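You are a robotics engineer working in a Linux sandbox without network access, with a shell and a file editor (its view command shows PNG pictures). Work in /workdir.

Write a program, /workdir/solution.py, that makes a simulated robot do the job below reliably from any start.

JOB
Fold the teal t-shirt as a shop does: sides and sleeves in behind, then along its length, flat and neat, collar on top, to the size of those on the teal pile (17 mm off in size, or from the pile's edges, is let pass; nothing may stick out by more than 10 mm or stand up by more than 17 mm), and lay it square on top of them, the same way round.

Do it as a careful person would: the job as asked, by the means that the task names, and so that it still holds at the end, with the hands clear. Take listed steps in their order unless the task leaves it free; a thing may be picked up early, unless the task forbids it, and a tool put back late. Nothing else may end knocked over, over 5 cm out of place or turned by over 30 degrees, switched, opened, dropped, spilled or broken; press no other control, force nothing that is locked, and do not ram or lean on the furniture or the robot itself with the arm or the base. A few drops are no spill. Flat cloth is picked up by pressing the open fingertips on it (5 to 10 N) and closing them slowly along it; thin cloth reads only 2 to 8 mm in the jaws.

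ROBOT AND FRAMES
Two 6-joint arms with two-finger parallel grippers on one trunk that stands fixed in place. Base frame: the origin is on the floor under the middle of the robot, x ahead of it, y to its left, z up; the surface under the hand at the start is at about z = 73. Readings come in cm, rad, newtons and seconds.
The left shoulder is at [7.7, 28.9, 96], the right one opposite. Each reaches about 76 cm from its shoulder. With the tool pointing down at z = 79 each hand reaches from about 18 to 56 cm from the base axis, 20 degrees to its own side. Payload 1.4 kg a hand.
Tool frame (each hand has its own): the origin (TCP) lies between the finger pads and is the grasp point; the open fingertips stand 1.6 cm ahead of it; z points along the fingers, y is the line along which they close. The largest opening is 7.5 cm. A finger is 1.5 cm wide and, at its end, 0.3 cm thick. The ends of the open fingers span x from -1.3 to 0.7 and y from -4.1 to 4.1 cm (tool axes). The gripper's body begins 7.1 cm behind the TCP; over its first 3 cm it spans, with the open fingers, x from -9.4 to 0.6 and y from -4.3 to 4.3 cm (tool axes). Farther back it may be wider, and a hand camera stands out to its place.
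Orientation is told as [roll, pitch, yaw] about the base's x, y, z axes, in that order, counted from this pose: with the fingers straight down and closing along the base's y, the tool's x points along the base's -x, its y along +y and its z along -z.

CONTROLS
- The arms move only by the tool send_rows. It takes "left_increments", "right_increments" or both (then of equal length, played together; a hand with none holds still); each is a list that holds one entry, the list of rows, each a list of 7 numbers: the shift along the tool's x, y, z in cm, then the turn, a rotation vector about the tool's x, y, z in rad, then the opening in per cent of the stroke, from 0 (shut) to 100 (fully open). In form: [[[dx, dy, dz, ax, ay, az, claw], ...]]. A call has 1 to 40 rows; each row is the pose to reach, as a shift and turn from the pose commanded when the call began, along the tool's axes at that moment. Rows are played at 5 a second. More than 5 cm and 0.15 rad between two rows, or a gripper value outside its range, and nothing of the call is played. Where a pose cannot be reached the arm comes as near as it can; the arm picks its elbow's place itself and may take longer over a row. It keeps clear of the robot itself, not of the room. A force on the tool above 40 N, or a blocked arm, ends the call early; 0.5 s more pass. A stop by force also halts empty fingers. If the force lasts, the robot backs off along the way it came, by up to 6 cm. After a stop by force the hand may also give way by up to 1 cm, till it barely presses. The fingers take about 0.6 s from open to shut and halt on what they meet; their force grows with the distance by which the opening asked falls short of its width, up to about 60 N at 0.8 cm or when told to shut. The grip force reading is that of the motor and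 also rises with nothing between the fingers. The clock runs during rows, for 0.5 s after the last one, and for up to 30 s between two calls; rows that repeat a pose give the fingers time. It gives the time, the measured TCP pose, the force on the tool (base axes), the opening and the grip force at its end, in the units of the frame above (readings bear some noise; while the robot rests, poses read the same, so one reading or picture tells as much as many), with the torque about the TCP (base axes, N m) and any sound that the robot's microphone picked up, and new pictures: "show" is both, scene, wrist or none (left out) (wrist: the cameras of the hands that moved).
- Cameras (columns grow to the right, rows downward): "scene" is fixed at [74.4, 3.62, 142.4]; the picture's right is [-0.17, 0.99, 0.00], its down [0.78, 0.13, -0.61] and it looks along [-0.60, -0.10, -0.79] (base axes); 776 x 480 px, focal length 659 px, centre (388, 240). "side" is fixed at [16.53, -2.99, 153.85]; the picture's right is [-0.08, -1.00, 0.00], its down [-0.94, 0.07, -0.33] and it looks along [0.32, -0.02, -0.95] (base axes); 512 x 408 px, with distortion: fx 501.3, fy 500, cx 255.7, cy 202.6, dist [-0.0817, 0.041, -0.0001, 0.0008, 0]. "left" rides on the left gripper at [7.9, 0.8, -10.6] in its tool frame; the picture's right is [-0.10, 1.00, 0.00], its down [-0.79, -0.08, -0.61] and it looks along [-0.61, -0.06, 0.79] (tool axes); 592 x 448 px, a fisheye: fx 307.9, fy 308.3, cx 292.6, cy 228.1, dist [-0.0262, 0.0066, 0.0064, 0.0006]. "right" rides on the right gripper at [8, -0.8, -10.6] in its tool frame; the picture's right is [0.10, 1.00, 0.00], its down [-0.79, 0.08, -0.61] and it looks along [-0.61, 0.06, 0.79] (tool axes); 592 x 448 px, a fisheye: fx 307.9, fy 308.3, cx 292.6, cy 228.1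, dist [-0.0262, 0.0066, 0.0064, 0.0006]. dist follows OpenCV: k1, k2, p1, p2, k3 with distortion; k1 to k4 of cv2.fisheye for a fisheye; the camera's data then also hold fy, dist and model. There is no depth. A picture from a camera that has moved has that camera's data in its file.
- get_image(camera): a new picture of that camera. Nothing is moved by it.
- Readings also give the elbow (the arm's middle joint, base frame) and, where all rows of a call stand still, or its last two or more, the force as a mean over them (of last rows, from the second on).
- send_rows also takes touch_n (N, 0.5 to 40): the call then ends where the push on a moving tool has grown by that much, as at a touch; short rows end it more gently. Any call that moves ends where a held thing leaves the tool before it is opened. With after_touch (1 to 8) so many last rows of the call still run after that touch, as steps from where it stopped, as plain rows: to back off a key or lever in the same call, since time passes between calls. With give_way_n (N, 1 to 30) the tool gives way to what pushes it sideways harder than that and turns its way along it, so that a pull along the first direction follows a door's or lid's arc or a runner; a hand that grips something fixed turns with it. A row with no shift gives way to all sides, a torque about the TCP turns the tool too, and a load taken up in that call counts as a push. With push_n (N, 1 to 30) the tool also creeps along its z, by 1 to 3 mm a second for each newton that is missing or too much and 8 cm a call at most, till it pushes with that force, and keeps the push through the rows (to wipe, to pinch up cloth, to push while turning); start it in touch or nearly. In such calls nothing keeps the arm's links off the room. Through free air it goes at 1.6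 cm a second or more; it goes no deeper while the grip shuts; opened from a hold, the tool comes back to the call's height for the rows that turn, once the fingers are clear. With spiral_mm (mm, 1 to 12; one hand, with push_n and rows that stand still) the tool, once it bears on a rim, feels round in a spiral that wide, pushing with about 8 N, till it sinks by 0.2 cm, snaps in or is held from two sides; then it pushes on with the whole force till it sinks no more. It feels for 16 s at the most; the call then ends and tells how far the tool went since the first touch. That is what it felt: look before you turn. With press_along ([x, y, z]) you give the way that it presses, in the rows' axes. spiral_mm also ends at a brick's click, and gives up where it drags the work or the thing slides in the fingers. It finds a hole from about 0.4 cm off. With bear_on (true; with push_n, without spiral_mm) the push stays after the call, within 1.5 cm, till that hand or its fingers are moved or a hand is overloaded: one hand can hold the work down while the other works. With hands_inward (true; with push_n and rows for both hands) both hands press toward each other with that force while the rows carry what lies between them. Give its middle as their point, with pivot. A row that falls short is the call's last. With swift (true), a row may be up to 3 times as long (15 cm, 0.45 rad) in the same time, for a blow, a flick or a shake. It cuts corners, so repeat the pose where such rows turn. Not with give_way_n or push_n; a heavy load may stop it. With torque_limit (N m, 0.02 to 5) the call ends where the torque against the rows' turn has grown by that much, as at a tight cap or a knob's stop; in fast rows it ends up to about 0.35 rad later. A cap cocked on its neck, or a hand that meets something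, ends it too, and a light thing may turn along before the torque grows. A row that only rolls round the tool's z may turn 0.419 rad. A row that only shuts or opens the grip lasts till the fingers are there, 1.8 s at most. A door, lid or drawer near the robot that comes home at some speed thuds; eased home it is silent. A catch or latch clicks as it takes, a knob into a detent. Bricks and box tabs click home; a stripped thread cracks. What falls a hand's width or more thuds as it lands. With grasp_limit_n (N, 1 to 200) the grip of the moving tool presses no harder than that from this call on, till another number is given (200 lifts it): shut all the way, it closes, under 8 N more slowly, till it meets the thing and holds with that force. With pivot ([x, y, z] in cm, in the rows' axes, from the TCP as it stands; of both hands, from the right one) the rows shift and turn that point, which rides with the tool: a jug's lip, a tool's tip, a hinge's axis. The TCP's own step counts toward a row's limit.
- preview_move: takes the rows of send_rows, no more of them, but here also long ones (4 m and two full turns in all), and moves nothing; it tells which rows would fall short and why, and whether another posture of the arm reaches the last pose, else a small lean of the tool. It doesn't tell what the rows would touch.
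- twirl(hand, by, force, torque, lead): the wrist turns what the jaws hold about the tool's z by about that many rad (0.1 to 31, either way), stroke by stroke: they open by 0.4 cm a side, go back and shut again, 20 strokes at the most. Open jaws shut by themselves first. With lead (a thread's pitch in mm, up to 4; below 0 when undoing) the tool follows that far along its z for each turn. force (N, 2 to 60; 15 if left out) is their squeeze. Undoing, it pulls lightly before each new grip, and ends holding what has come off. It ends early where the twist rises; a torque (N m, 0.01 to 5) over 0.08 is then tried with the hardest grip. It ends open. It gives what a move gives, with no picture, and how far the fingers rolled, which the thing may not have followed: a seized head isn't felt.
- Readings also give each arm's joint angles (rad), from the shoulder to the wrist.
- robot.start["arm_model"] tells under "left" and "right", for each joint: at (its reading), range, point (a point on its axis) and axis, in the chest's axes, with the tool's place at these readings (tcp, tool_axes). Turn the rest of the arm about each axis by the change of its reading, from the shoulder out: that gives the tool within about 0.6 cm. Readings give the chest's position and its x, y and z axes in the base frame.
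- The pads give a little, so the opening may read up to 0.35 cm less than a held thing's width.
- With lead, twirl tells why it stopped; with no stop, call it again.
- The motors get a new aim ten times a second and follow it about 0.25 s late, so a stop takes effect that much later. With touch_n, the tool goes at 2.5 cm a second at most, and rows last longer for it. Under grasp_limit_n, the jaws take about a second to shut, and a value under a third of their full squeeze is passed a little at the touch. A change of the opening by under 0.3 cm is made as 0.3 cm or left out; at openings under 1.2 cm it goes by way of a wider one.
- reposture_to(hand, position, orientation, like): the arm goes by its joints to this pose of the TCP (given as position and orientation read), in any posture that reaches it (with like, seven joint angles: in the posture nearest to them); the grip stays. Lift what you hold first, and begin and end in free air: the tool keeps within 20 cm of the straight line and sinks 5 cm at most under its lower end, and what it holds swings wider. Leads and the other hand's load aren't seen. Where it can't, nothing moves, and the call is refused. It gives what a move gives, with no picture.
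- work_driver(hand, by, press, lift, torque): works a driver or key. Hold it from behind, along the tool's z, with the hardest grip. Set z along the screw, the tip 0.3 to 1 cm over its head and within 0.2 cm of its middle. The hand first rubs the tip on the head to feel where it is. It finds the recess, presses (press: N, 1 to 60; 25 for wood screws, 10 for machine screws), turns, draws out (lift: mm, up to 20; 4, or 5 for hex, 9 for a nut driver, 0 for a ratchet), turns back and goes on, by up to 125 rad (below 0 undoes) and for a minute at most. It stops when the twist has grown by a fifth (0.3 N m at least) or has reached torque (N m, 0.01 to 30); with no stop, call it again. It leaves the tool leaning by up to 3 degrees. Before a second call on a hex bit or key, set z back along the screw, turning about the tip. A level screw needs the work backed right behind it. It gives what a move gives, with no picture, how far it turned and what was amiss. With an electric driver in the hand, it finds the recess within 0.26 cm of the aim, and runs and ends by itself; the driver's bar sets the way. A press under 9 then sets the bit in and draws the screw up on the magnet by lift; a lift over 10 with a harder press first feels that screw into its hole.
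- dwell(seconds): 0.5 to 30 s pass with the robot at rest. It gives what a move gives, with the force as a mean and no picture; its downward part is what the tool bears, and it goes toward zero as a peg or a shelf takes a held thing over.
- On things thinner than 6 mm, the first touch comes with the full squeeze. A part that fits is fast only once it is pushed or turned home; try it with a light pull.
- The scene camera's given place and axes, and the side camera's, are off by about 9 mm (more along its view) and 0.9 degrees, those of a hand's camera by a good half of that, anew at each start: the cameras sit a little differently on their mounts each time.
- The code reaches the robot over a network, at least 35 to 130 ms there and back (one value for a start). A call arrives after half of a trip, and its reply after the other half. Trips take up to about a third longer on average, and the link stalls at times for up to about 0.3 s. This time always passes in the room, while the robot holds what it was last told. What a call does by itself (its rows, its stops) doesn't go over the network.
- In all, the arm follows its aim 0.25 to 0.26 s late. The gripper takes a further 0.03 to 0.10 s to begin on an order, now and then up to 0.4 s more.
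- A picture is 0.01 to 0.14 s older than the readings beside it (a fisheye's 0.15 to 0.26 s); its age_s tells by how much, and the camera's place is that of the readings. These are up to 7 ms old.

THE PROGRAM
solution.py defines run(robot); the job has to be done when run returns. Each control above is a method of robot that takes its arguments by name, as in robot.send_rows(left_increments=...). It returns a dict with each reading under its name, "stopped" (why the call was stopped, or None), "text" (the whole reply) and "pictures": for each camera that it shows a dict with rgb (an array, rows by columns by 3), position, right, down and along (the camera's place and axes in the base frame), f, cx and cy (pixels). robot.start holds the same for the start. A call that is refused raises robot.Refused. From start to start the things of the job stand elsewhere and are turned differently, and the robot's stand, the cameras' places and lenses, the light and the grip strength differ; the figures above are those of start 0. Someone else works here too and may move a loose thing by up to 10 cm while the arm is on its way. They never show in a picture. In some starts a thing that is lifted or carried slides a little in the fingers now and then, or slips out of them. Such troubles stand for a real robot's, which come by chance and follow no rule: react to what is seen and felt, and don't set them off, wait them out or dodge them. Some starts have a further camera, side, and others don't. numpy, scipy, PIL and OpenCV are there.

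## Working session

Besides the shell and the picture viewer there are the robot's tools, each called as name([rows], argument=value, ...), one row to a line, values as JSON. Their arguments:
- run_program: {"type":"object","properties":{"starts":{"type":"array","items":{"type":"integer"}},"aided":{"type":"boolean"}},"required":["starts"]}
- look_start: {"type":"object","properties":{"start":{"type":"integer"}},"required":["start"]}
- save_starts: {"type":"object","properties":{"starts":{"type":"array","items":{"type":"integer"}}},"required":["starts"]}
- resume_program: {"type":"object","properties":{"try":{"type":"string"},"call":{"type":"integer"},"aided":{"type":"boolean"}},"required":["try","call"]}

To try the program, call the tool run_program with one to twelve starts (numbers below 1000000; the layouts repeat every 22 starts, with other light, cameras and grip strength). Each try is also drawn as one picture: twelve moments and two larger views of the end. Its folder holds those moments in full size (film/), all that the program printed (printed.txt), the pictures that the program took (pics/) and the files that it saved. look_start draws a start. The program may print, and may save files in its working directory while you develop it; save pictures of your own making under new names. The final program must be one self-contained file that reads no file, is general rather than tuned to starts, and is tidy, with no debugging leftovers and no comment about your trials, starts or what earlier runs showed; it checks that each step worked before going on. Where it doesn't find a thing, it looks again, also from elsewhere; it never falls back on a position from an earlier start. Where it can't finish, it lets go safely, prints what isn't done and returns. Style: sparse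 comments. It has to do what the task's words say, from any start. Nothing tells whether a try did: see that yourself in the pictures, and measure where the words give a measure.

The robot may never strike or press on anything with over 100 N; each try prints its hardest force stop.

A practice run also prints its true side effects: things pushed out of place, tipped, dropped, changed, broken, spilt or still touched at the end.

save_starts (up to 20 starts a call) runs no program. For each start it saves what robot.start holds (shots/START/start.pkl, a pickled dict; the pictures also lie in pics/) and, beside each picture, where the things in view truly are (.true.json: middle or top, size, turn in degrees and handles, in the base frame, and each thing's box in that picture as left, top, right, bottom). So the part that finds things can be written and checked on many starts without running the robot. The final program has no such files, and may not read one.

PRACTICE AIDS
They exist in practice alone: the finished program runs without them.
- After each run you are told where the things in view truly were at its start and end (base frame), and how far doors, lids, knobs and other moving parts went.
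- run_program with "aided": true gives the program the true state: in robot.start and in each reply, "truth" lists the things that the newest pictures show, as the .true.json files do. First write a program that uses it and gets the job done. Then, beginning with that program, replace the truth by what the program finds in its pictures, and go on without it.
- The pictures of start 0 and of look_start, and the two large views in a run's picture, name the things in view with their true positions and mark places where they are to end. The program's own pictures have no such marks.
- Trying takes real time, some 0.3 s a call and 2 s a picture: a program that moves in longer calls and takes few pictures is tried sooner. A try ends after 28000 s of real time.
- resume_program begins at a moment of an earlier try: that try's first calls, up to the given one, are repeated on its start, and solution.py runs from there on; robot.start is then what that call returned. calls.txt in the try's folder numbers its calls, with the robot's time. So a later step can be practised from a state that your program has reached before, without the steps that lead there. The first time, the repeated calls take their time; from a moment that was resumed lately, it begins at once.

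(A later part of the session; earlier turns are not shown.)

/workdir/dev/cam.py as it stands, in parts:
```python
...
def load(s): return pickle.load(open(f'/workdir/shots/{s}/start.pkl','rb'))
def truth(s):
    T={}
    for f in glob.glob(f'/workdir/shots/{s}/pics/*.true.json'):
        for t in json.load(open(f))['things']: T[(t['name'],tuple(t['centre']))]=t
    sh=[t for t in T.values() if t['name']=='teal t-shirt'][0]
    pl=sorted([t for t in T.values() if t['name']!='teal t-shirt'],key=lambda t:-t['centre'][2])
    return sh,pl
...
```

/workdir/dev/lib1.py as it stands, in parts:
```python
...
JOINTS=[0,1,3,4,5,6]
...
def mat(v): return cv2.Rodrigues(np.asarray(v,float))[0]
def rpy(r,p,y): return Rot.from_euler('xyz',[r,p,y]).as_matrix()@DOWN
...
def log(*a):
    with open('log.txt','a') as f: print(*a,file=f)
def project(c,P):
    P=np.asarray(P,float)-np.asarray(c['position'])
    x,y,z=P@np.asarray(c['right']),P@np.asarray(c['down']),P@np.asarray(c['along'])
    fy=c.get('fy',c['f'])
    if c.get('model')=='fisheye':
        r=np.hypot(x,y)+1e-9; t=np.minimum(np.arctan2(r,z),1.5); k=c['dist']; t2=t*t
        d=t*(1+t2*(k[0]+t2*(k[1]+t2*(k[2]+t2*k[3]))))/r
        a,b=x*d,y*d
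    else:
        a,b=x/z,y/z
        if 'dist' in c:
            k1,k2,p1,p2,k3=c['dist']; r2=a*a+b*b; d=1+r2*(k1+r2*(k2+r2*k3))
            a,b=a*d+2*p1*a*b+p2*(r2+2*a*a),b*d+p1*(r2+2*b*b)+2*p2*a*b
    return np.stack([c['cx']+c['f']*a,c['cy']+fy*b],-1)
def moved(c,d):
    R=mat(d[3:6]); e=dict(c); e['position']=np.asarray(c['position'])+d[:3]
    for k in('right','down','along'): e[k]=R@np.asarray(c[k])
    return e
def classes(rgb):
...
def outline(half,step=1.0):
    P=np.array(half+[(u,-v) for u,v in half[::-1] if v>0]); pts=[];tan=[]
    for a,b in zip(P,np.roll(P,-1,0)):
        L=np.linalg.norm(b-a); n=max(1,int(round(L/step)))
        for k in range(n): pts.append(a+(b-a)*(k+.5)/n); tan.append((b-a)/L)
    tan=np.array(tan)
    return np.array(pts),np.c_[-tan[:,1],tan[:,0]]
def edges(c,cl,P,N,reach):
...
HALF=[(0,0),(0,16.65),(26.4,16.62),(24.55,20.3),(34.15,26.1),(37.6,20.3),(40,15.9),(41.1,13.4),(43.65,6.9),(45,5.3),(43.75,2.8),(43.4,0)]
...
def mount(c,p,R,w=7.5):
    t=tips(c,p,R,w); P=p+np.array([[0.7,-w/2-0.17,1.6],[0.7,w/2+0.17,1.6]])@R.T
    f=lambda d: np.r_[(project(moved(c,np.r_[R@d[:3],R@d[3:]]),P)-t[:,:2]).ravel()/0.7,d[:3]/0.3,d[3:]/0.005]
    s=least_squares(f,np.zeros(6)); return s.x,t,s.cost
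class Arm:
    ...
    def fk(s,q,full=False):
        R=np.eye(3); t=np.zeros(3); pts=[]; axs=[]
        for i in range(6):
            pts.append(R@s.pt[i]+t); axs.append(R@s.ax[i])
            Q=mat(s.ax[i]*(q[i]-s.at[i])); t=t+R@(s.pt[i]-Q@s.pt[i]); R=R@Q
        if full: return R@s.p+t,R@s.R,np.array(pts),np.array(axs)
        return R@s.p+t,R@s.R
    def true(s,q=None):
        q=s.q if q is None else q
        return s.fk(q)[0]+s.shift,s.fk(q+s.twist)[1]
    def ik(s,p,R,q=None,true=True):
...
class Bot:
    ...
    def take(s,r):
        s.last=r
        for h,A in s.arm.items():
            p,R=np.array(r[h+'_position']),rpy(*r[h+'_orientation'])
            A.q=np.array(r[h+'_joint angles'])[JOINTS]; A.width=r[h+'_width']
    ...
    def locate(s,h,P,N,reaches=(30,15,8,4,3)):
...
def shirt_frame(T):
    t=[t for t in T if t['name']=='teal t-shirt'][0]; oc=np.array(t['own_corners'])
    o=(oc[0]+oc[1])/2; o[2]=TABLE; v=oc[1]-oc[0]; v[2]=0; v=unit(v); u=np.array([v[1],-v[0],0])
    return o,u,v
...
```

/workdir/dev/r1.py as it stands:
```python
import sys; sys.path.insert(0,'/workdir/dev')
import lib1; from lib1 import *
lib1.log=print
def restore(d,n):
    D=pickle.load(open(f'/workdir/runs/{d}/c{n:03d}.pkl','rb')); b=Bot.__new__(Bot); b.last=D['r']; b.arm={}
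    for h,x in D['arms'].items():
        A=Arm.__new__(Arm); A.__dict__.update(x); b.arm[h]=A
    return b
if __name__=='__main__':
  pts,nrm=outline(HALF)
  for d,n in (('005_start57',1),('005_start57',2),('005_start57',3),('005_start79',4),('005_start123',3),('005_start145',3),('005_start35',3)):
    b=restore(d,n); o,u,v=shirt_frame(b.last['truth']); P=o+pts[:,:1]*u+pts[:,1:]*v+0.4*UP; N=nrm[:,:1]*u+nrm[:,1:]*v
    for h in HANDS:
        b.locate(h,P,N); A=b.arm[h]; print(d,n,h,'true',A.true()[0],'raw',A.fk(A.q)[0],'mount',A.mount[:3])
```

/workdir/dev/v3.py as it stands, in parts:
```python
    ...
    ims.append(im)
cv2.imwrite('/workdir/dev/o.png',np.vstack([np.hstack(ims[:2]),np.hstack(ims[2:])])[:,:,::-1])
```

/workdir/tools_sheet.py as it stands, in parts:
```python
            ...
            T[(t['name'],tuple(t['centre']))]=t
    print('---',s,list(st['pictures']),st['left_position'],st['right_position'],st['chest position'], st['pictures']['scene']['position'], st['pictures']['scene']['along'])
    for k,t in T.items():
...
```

View /workdir/dev/m.png

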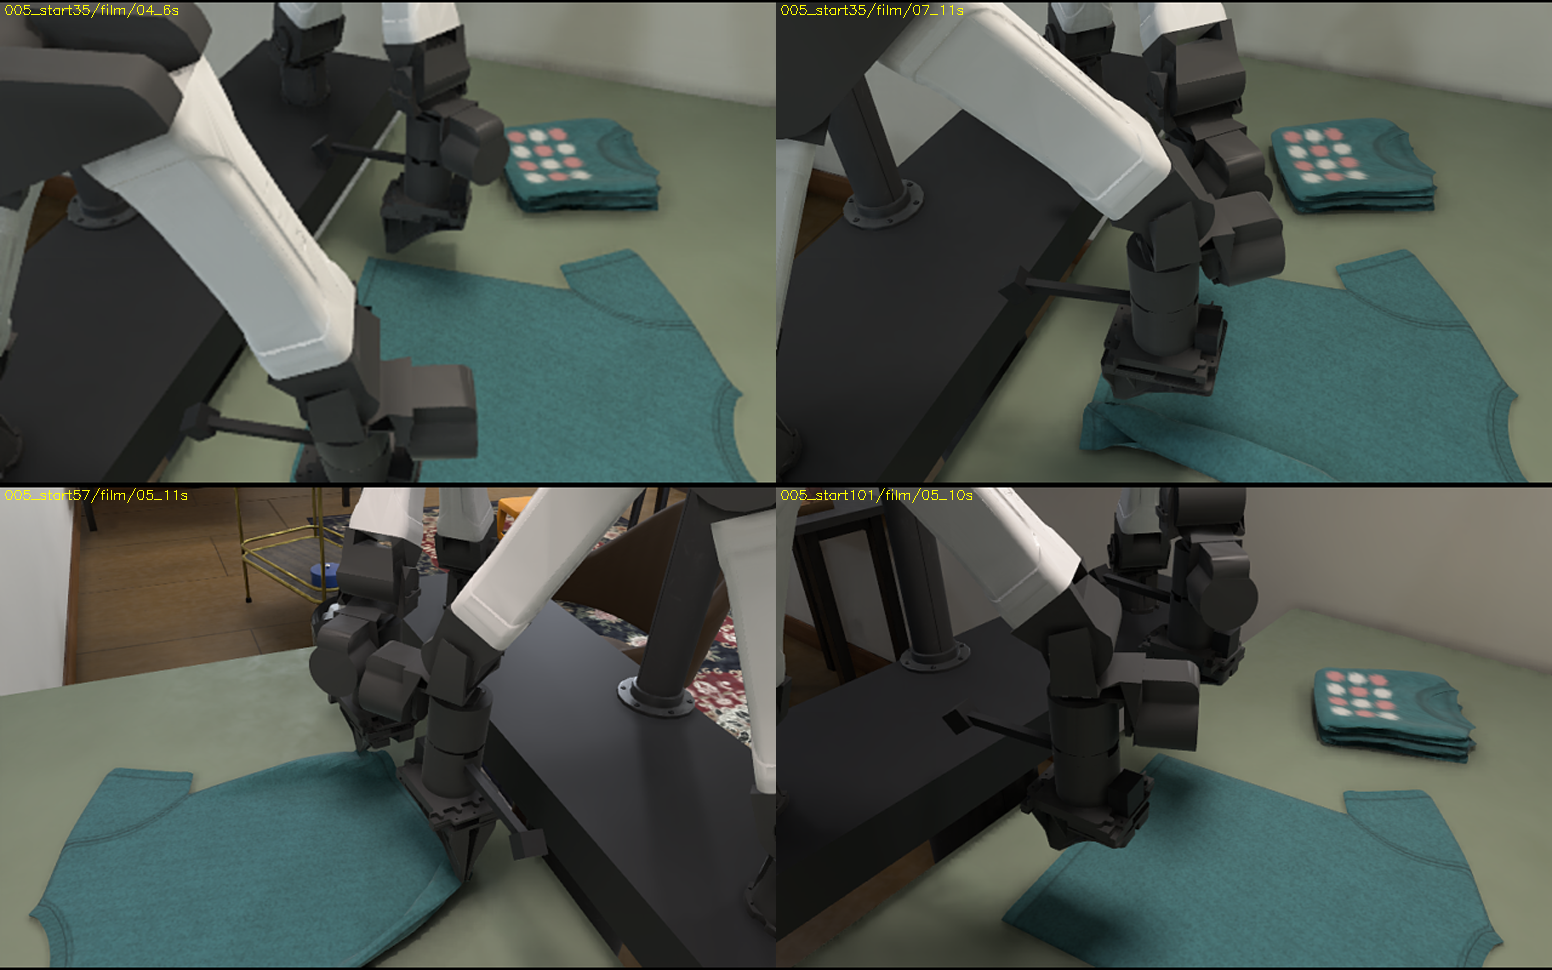

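```bash
cd /workdir; ls runs/005_start57/film runs/005_start79/film runs/005_start123/film| tr '\n' ' '; cat > dev/r2.py <<'E'
from r1 import *
import json,glob
pts,nrm=outline(HALF); ims=[]
for d,n,fn in (('005_start57',3,'03'),('005_start79',3,'03'),('005_start123',3,'03')):
    b=restore(d,n); o,u,v=shirt_frame(b.last['truth']); P=o+pts[:,:1]*u+pts[:,1:]*v+0.4*UP; N=nrm[:,:1]*u+nrm[:,1:]*v
    c=json.load(open(f'/workdir/runs/{d}/pics/000_scene.json')); c['rgb']=cv2.imread(f'/workdir/runs/{d}/pics/000_scene.png')[:,:,::-1]
    cl=classes(c['rgb']); dd=np.zeros(6); sig=np.r_[[1.0]*3,[0.012]*3]
    for reach in (30,15,8,4,3):
        g,e,nn=edges(moved(c,dd),cl,P,N,reach)
        f=lambda d: np.r_[((project(moved(c,d),P[g])-e[g])*nn[g]).sum(1)/(reach/6+0.3),d/sig]
        dd=least_squares(f,dd,loss='cauchy').x
    c=moved(c,dd); print(d,dd,c['position'])
    im=cv2.imread(glob.glob(f'/workdir/runs/{d}/film/{fn}*')[0]); print(im.shape)
    im=np.clip((im/255.)**0.7*280,0,255).astype(np.uint8); im=cv2.resize(im,None,fx=4,fy=4,interpolation=cv2.INTER_CUBIC)
    for h in HANDS:
        b.locate(h,P,N); A=b.arm[h]
        for (p,R),col in ((A.true(),(0,0,255)),(A.fk(A.q),(0,255,255))):
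            for sg in (1,-1):
                q=(project(c,p+R@[0.35,sg*(A.width/2+.17),0])+.5)*4; cv2.circle(im,tuple(q.astype(int)),3,col,-1)
        x,y=q.astype(int); im2=cv2.copyMakeBorder(im,300,300,300,300,0); ims.append(im2[np.clip(y,0,1900)+50:np.clip(y,0,1900)+450,np.clip(x,0,3100)+50:np.clip(x,0,3100)+550])
cv2.imwrite('/workdir/dev/o.png',np.vstack([np.hstack(ims[0::2]),np.hstack(ims[1::2])]))
E
cd dev; python3 r2.py
```

```text
runs/005_start123/film: 00_0s.png 01_0s.png 02_7s.png 03_7s.png 04_7s.png 05_9s.png 06_9s.png 07_12s.png 08_12s.png 09_12s.png 10_12s.png 11_12s.png  runs/005_start57/film: 00_0s.png 01_0s.png 02_6s.png 03_6s.png 04_6s.png 05_11s.png 06_11s.png 07_13s.png 08_13s.png 09_13s.png 10_13s.png 11_13s.png  runs/005_start79/film: 00_0s.png 01_0s.png 02_6s.png 03_6s.png 04_6s.png 05_11s.png 06_11s.png 07_14s.png 08_14s.png 09_14s.png 10_14s.png 11_14s.png 005_start57 [ 0.41  0.93  0.04 -0.    0.02  0.01] [ 49.48  51.45 128.09]
(400, 640, 3)
    fix left [0.04 0.02 0.22] [ 0.1 -0.   0.1] 59 0.73
    fix right [0.07 0.01 0.14] [-0.2 -0.1  0. ] 39 0.67
005_start79 [-0.16 -0.    0.87 -0.   -0.02 -0.01] [ 69.99   1.03 145.47]
(400, 640, 3)
    fix left [-0.15 -0.08 -0.02] [ 0.1 -0.4  0.6] 57 0.37
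    fix right [-0.05  0.2  -0.2 ] [ 0.3 -0.1 -0.2] 32 0.32
005_start123 [ 0.03  1.04 -1.14  0.    0.02 -0.01] [ 62.83 -33.68 135.39]
(400, 640, 3)
    fix left [ 0.29 -0.22 -0.08] [-0.4 -0.7  0. ] 85 0.46
    fix right [ 0.11  0.02 -0.61] [ 0.2 -0.4 -0.1] 79 0.43Traceback (most recent call last):
  File "/workdir/dev/r2.py", line 21, in <module>
    cv2.imwrite('/workdir/dev/o.png',np.vstack([np.hstack(ims[0::2]),np.hstack(ims[1::2])]))
                                                                     ~~~~~~~~~^^^^^^^^^^^
    return _nx.concatenate(arrs, 1, dtype=dtype, casting=casting)
           ~~~~~~~~~~~~~~~^^^^^^^^^^^^^^^^^^^^^^^^^^^^^^^^^^^^^^^
ValueError: all the input array dimensions except for the concatenation axis must match exactly, but along dimension 0, the array at index 0 has size 400 and the array at index 2 has size 250
```

View /workdir/dev/o.png

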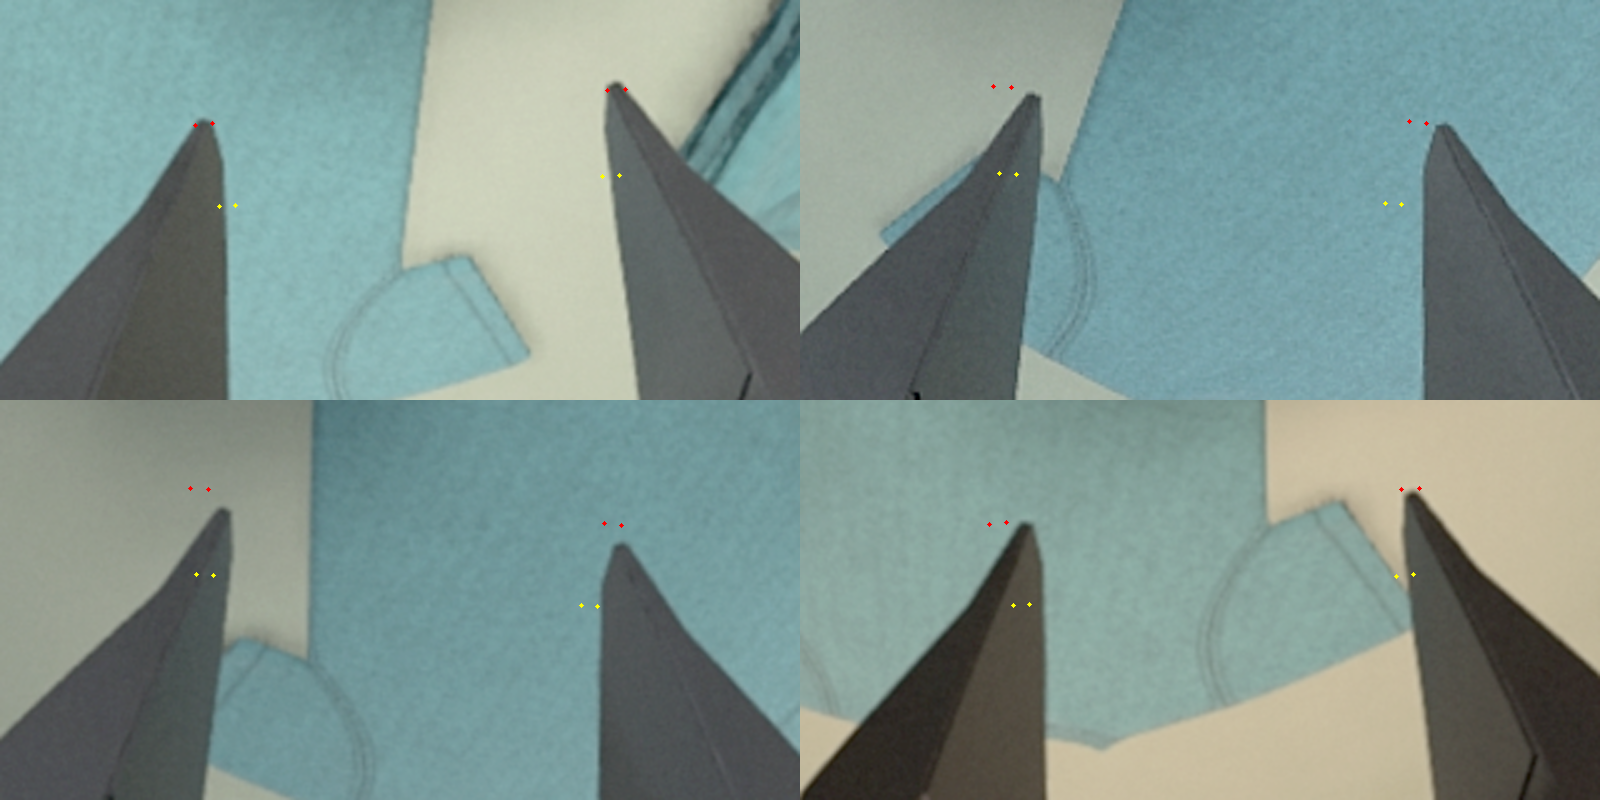

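```bash
cd /workdir/dev; cat > r3.py <<'E'
from r1 import *
import json
st=pickle.load(open('/workdir/shots/0/start.pkl','rb'))
from cam import truth
sh,pl=truth(0); o,u,v=shirt_frame([sh]); pts,nrm=outline(HALF)
def cam(f):
    c=json.load(open(f+'.json')); c={k:np.array(x) if isinstance(x,list) else x for k,x in c.items()}; c['rgb']=cv2.imread(f+'.png')[:,:,::-1].copy(); return c
ims=[]
for zc in (0.1,0.4):
  P=o+pts[:,:1]*u+pts[:,1:]*v+zc*UP; N=nrm[:,:1]*u+nrm[:,1:]*v
  for f,p,R in (('000',st['left_position'],st['left_orientation']),('001',[31.78,8.75,78.8],[-0.023,0,-0.131]),('002',[31.88,8.57,75.05],[-0.024,0.001,-0.135])):
    c=cam(f'/workdir/runs/003_start0/pics/{f}_left'); p=np.array(p); R=rpy(*R); m,t,_=mount(c,p,R)
    c=moved(c,np.r_[R@m[:3],R@m[3:]]); cl=classes(c['rgb']); d=np.zeros(6); tip=p+R@TIP; lever=c['position']-tip
    C=lambda d: moved(c,np.r_[d[:3]+mat(d[3:])@lever-lever,d[3:]]); sig=np.r_[[2]*3,[0.05]*3]
    for reach in (40,30,15,8,4,3):
        g,e,n=edges(C(d),cl,P,N,reach)
        d=least_squares(lambda d: np.r_[((project(C(d),P[g])-e[g])*n[g]).sum(1)/(reach/6+0.3),d/sig],d,loss='cauchy').x
    print(zc,f,'m',m[:3],'tip',tip,'d',d[:3],np.degrees(d[3:]),g.sum(),np.std(((project(C(d),P[g])-e[g])*n[g]).sum(1)))
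im=cv2.resize(c['rgb'],None,fx=2,fy=2,interpolation=cv2.INTER_CUBIC); im=np.clip((im/255.)**0.7*280,0,255).astype(np.uint8)
for q,gg in zip(project(C(d),P),g): cv2.circle(im,tuple(((q+.5)*2).astype(int)),2,(255,255,0) if gg else (255,0,0),-1)
cv2.imwrite('o.png',im[:,:,::-1])
E
python3 r3.py
```

```text
0.1 000 m [-0.23 -0.06  0.06] tip [30.83 11.31 92.54] d [0.09 0.24 0.24] [ 2.9  -1.45  3.2 ] 151 0.46531346549997854
0.1 001 m [-0.21 -0.08 -0.  ] tip [31.43  8.76 77.2 ] d [-0.02  0.31  0.53] [ 4.03 -1.3   3.5 ] 95 0.43950224030819995
0.1 002 m [-0.21  0.03 -0.29] tip [31.53  8.58 73.45] d [0.12 0.14 0.09] [ 3.3  -1.58  4.15] 70 0.48672039314564564
0.4 000 m [-0.23 -0.06  0.06] tip [30.83 11.31 92.54] d [0.09 0.24 0.54] [ 2.9  -1.45  3.2 ] 151 0.46515202483948537
0.4 001 m [-0.21 -0.08 -0.  ] tip [31.43  8.76 77.2 ] d [-0.02  0.31  0.83] [ 4.01 -1.28  3.5 ] 95 0.44628621190471857
0.4 002 m [-0.21  0.03 -0.29] tip [31.53  8.58 73.45] d [0.13 0.14 0.38] [ 3.28 -1.58  4.14] 70 0.48865862465375215
```

View /workdir/dev/o.png

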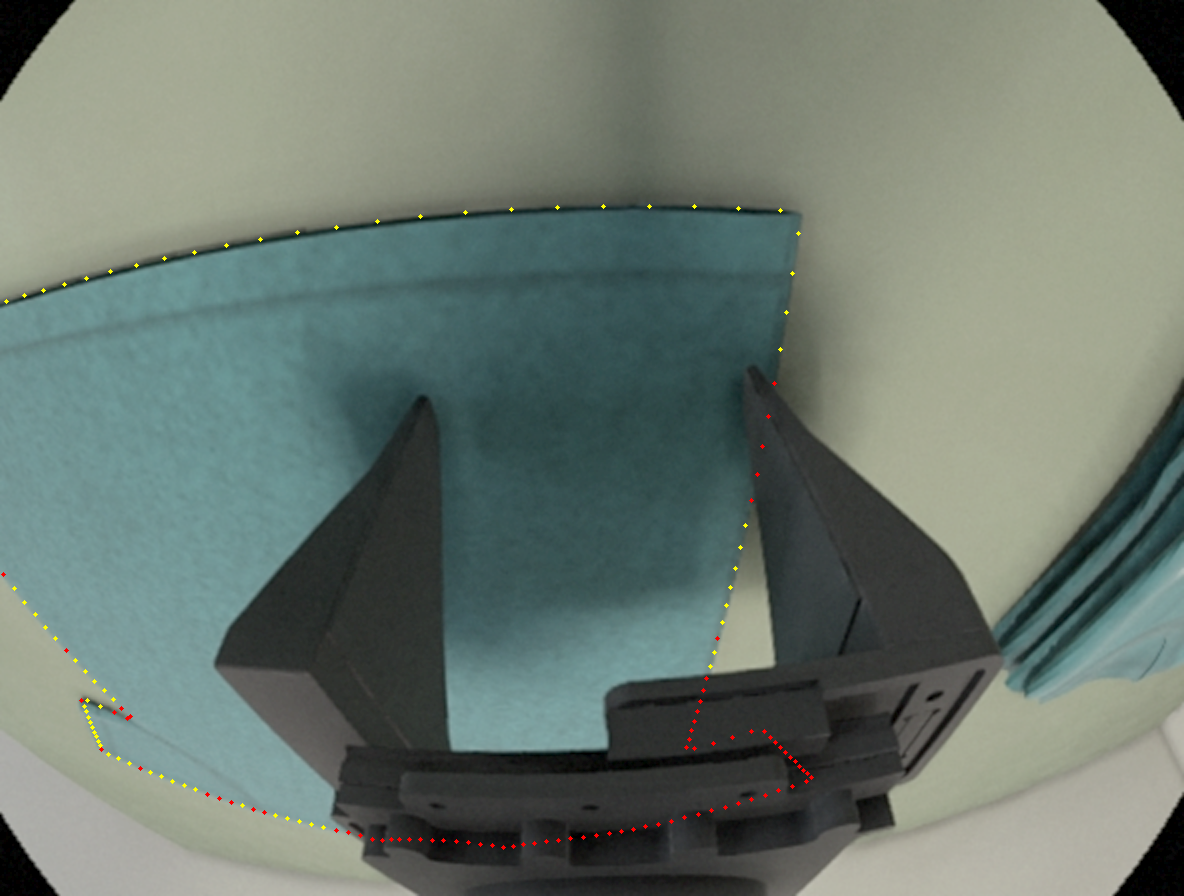

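```bash
cd /workdir/dev; cat > r4.py <<'E'
from r1 import *
pts,nrm=outline(HALF); ims=[]
for d,n,h in (('005_start57',3,'left'),('005_start57',3,'right'),('005_start123',3,'right'),('005_start35',4,'right')):
    b=restore(d,n); o,u,v=shirt_frame(b.last['truth']); P=o+pts[:,:1]*u+pts[:,1:]*v+0.4*UP; N=nrm[:,:1]*u+nrm[:,1:]*v
    b.locate(h,P,N); c=b.cam(h); A=b.arm[h]; p,R=A.true()
    im=cv2.resize(c['rgb'],None,fx=2,fy=2,interpolation=cv2.INTER_CUBIC); im=np.clip((im/255.)**0.6*300,0,255).astype(np.uint8)
    for q in project(c,P): cv2.circle(im,tuple(((q+.5)*2).astype(int)),2,(255,255,0),-1)
    for sg in (1,-1): cv2.circle(im,tuple(((project(c,p+R@[0.35,sg*(A.width/2+.17),0])+.5)*2).astype(int)),2,(255,0,0),-1)
    ims.append(im[200:650,200:1000])
cv2.imwrite('o.png',np.vstack([np.hstack(ims[:2]),np.hstack(ims[2:])])[:,:,::-1])
E
python3 r4.py
```

```text
    fix left [0.04 0.02 0.22] [ 0.1 -0.   0.1] 59 0.73
    fix right [0.07 0.01 0.14] [-0.2 -0.1  0. ] 39 0.67
    fix right [ 0.11  0.02 -0.61] [ 0.2 -0.4 -0.1] 79 0.43
    fix right [ 0.89 -0.26 -0.4 ] [ 0.1 -0.2  0.8] 55 0.63
```

View /workdir/dev/o.png

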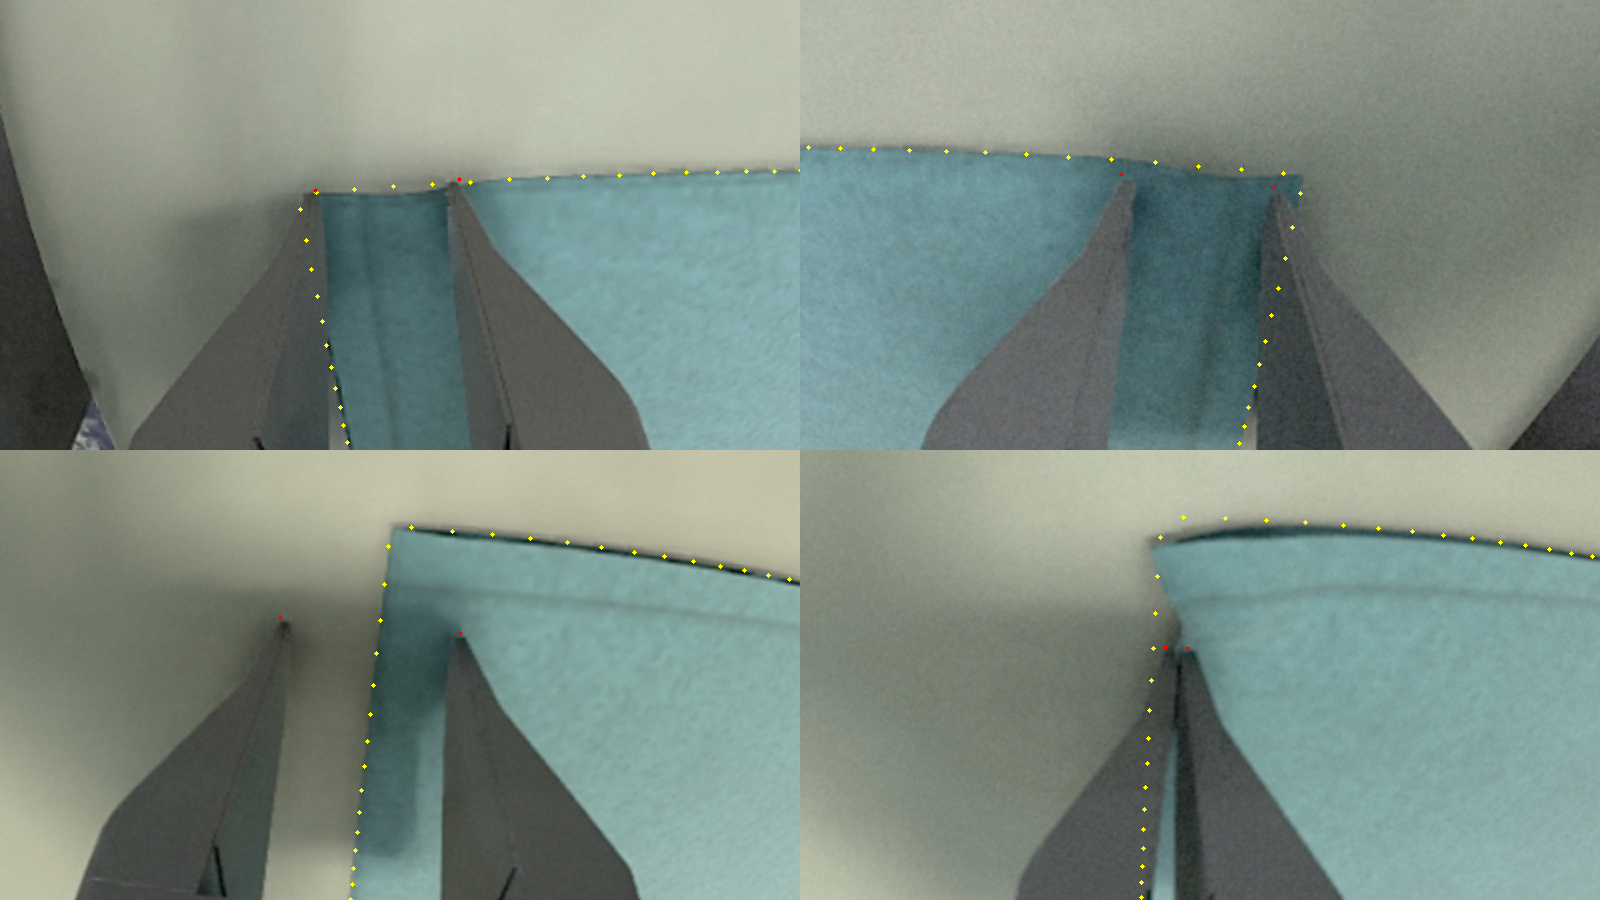

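```bash
cd /workdir/dev; cat > f2.py <<'E'
from r1 import *
for s in (15,6,13):
  L=pickle.load(open(f'/workdir/runs/004_start{s}/log.pkl','rb'))
  for h in HANDS:
    A=Arm(h,L[0]); X=[];Y=[]
    for r in L[1:]:
        q=np.array(r[h+'_joint angles'])[JOINTS]; p,R=r['cmd'][h]; qc,e=A.ik(p+R@TIP,R,q)
        a,Ra,pts,axs=A.fk(q,True); tcp=a-Ra@TIP; J=np.vstack([np.cross(axs,(tcp-pts)/100).T,axs.T])
        X.append(qc-q); Y.append(-J.T@np.r_[r[h+'_contact_force'],r[h+'_torque']])
    X,Y=np.array(X),np.array(Y); out=[]
    for j in range(6):
        k,b=np.polyfit(X[:,j],Y[:,j],1); out.append(f'k={k:5.1f} b={b:5.2f} res={np.std(Y[:,j]-k*X[:,j]-b):.2f}')
    print(s,h[0],' | '.join(out))
E
python3 f2.py; cat > t1.py <<'E'
from r1 import *
from cam import load,truth
for s in range(22):
    st=load(s); sh,pl=truth(s); o,u,v=shirt_frame([sh]); b=Bot.__new__(Bot); b.arm={h:Arm(h,st) for h in HANDS}; b.take(st)
    pts,nrm=outline(HALF); P=o+pts[:,:1]*u+pts[:,1:]*v+0.2*UP; N=nrm[:,:1]*u+nrm[:,1:]*v; lib1.log=lambda *a:0
    out=[]
    c=st['pictures']['side']; cl=classes(c['rgb'])
    for c in (st['pictures']['side'],st['pictures']['scene']):
      a,teal,table=classes(c['rgb']); e=[]
      for y in np.arange(-30,31,5.):
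        xs=np.arange(0,45,.25); q=project(c,np.c_[xs,xs*0+y,xs*0+73]).round().astype(int); ok=(q[:,0]>=0)&(q[:,0]<a.shape[1])&(q[:,1]>=0)&(q[:,1]<a.shape[0])
        t=np.zeros(len(xs),bool); t[ok]=table[q[ok,1],q[ok,0]]; t=np.convolve(t,np.ones(6),'valid')==6
        if t.any() and ok[max(0,t.argmax()-8)]: e.append(xs[t.argmax()])
      out.append(np.sort(e)[:3] if e else None)
    print(s,'hem',min(sh['own_corners'][0][0],sh['own_corners'][1][0]),'yaw',round(np.degrees(np.arctan2(u[1],u[0]))),'edge',out)
E
python3 t1.py
```

```text
15 l k= 27.9 b= 0.10 res=0.37 | k=-33.3 b=-0.73 res=0.77 | k=112.4 b=-0.68 res=1.76 | k=-17.1 b=-0.35 res=2.10 | k=  0.3 b=-0.06 res=0.14 | k=  4.4 b=-0.11 res=0.22
15 r k= 29.1 b= 0.04 res=0.28 | k=-19.4 b=-0.54 res=0.86 | k=130.5 b= 0.52 res=1.02 | k=-59.8 b=-0.03 res=1.85 | k= 16.4 b= 0.02 res=0.17 | k=  1.2 b=-0.05 res=0.20
6 l k= 21.7 b= 0.17 res=0.23 | k=-21.7 b=-0.44 res=1.02 | k= 94.0 b=-0.47 res=1.39 | k=-27.0 b=-0.45 res=2.04 | k=  0.7 b=-0.07 res=0.12 | k=  4.2 b=-0.11 res=0.26
6 r k= 29.3 b= 0.01 res=0.29 | k=-32.9 b=-0.73 res=0.80 | k=123.6 b= 0.25 res=1.58 | k=-35.9 b= 0.08 res=2.05 | k= 34.8 b= 0.28 res=0.16 | k=  1.0 b=-0.05 res=0.22
13 l k= 15.5 b= 0.16 res=0.41 | k=-24.7 b=-0.73 res=0.98 | k= 85.4 b=-0.33 res=2.28 | k=-27.5 b=-0.27 res=2.17 | k=  5.4 b=-0.03 res=0.14 | k=  4.4 b=-0.11 res=0.23
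13 r k= 30.7 b=-0.02 res=0.24 | k=-22.7 b=-0.53 res=0.72 | k=122.3 b= 0.98 res=1.04 | k=-60.9 b= 0.24 res=1.90 | k= -8.6 b=-0.11 res=0.18 | k=  1.1 b=-0.07 res=0.21
0 hem 23.1 yaw -9 edge [array([17.25, 17.75, 17.75]), array([ 2.5,  7.5, 16. ])]
1 hem 25.7 yaw -17 edge [array([18.25, 18.5 , 18.5 ]), array([12.75, 13.  , 18.75])]
2 hem 22.2 yaw 18 edge [array([18.75, 19.  , 19.  ]), array([18., 18., 18.])]
3 hem 19.0 yaw 21 edge [array([16.25, 16.25, 16.25]), array([6.25, 7.75, 8.75])]
4 hem 17.3 yaw -12 edge [array([16.75, 16.75, 16.75]), array([0.  , 0.  , 0.75])]
5 hem 28.1 yaw 2 edge [array([18.5 , 18.75, 18.75]), array([5.5, 6.5, 8.5])]
6 hem 25.8 yaw -6 edge [array([17.25, 17.25, 17.5 ]), array([0.75, 5.25, 5.5 ])]
7 hem 31.4 yaw 2 edge [array([22.5 , 22.75, 22.75]), array([ 9.  ,  9.75, 11.25])]
8 hem 24.3 yaw 1 edge [array([17.75, 18.  , 18.  ]), array([13., 13., 13.])]
9 hem 23.9 yaw 1 edge [array([ 9.5 ,  9.75, 10.75]), array([11.75, 12.  , 12.5 ])]
10 hem 16.7 yaw -10 edge [array([16.5 , 16.75, 17.  ]), array([11.  , 13.5 , 13.75])]
11 hem 26.8 yaw 6 edge [array([23.75, 24.  , 24.  ]), array([22.5 , 22.5 , 22.75])]
12 hem 29.0 yaw -4 edge [array([22.25, 22.25, 22.5 ]), array([11.75, 11.75, 11.75])]
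13 hem 21.5 yaw 7 edge [array([16.5 , 16.5 , 16.75]), array([0.  , 0.75, 5.25])]
14 hem 23.6 yaw 15 edge [array([18.75, 18.75, 18.75]), array([11.75, 12.25, 18.5 ])]
15 hem 19.3 yaw -3 edge [array([19.5 , 19.75, 19.75]), array([18.25, 19.  , 19.25])]
16 hem 20.6 yaw 2 edge [array([12.5 , 19.25, 19.25]), array([14.75, 19.5 , 19.5 ])]
17 hem 20.6 yaw 10 edge [array([18., 18., 18.]), array([ 2.75, 12.5 , 12.75])]
18 hem 17.8 yaw -7 edge [array([16.5, 16.5, 16.5]), array([2.  , 4.  , 5.25])]
19 hem 17.4 yaw -11 edge [array([16., 16., 16.]), array([11.25, 11.5 , 11.5 ])]
20 hem 26.8 yaw 7 edge [array([17.75, 17.75, 17.75]), array([ 5.  ,  9.5 , 10.25])]
21 hem 27.0 yaw 4 edge [array([23.  , 23.  , 23.25]), array([21.  , 21.25, 21.25])]
```

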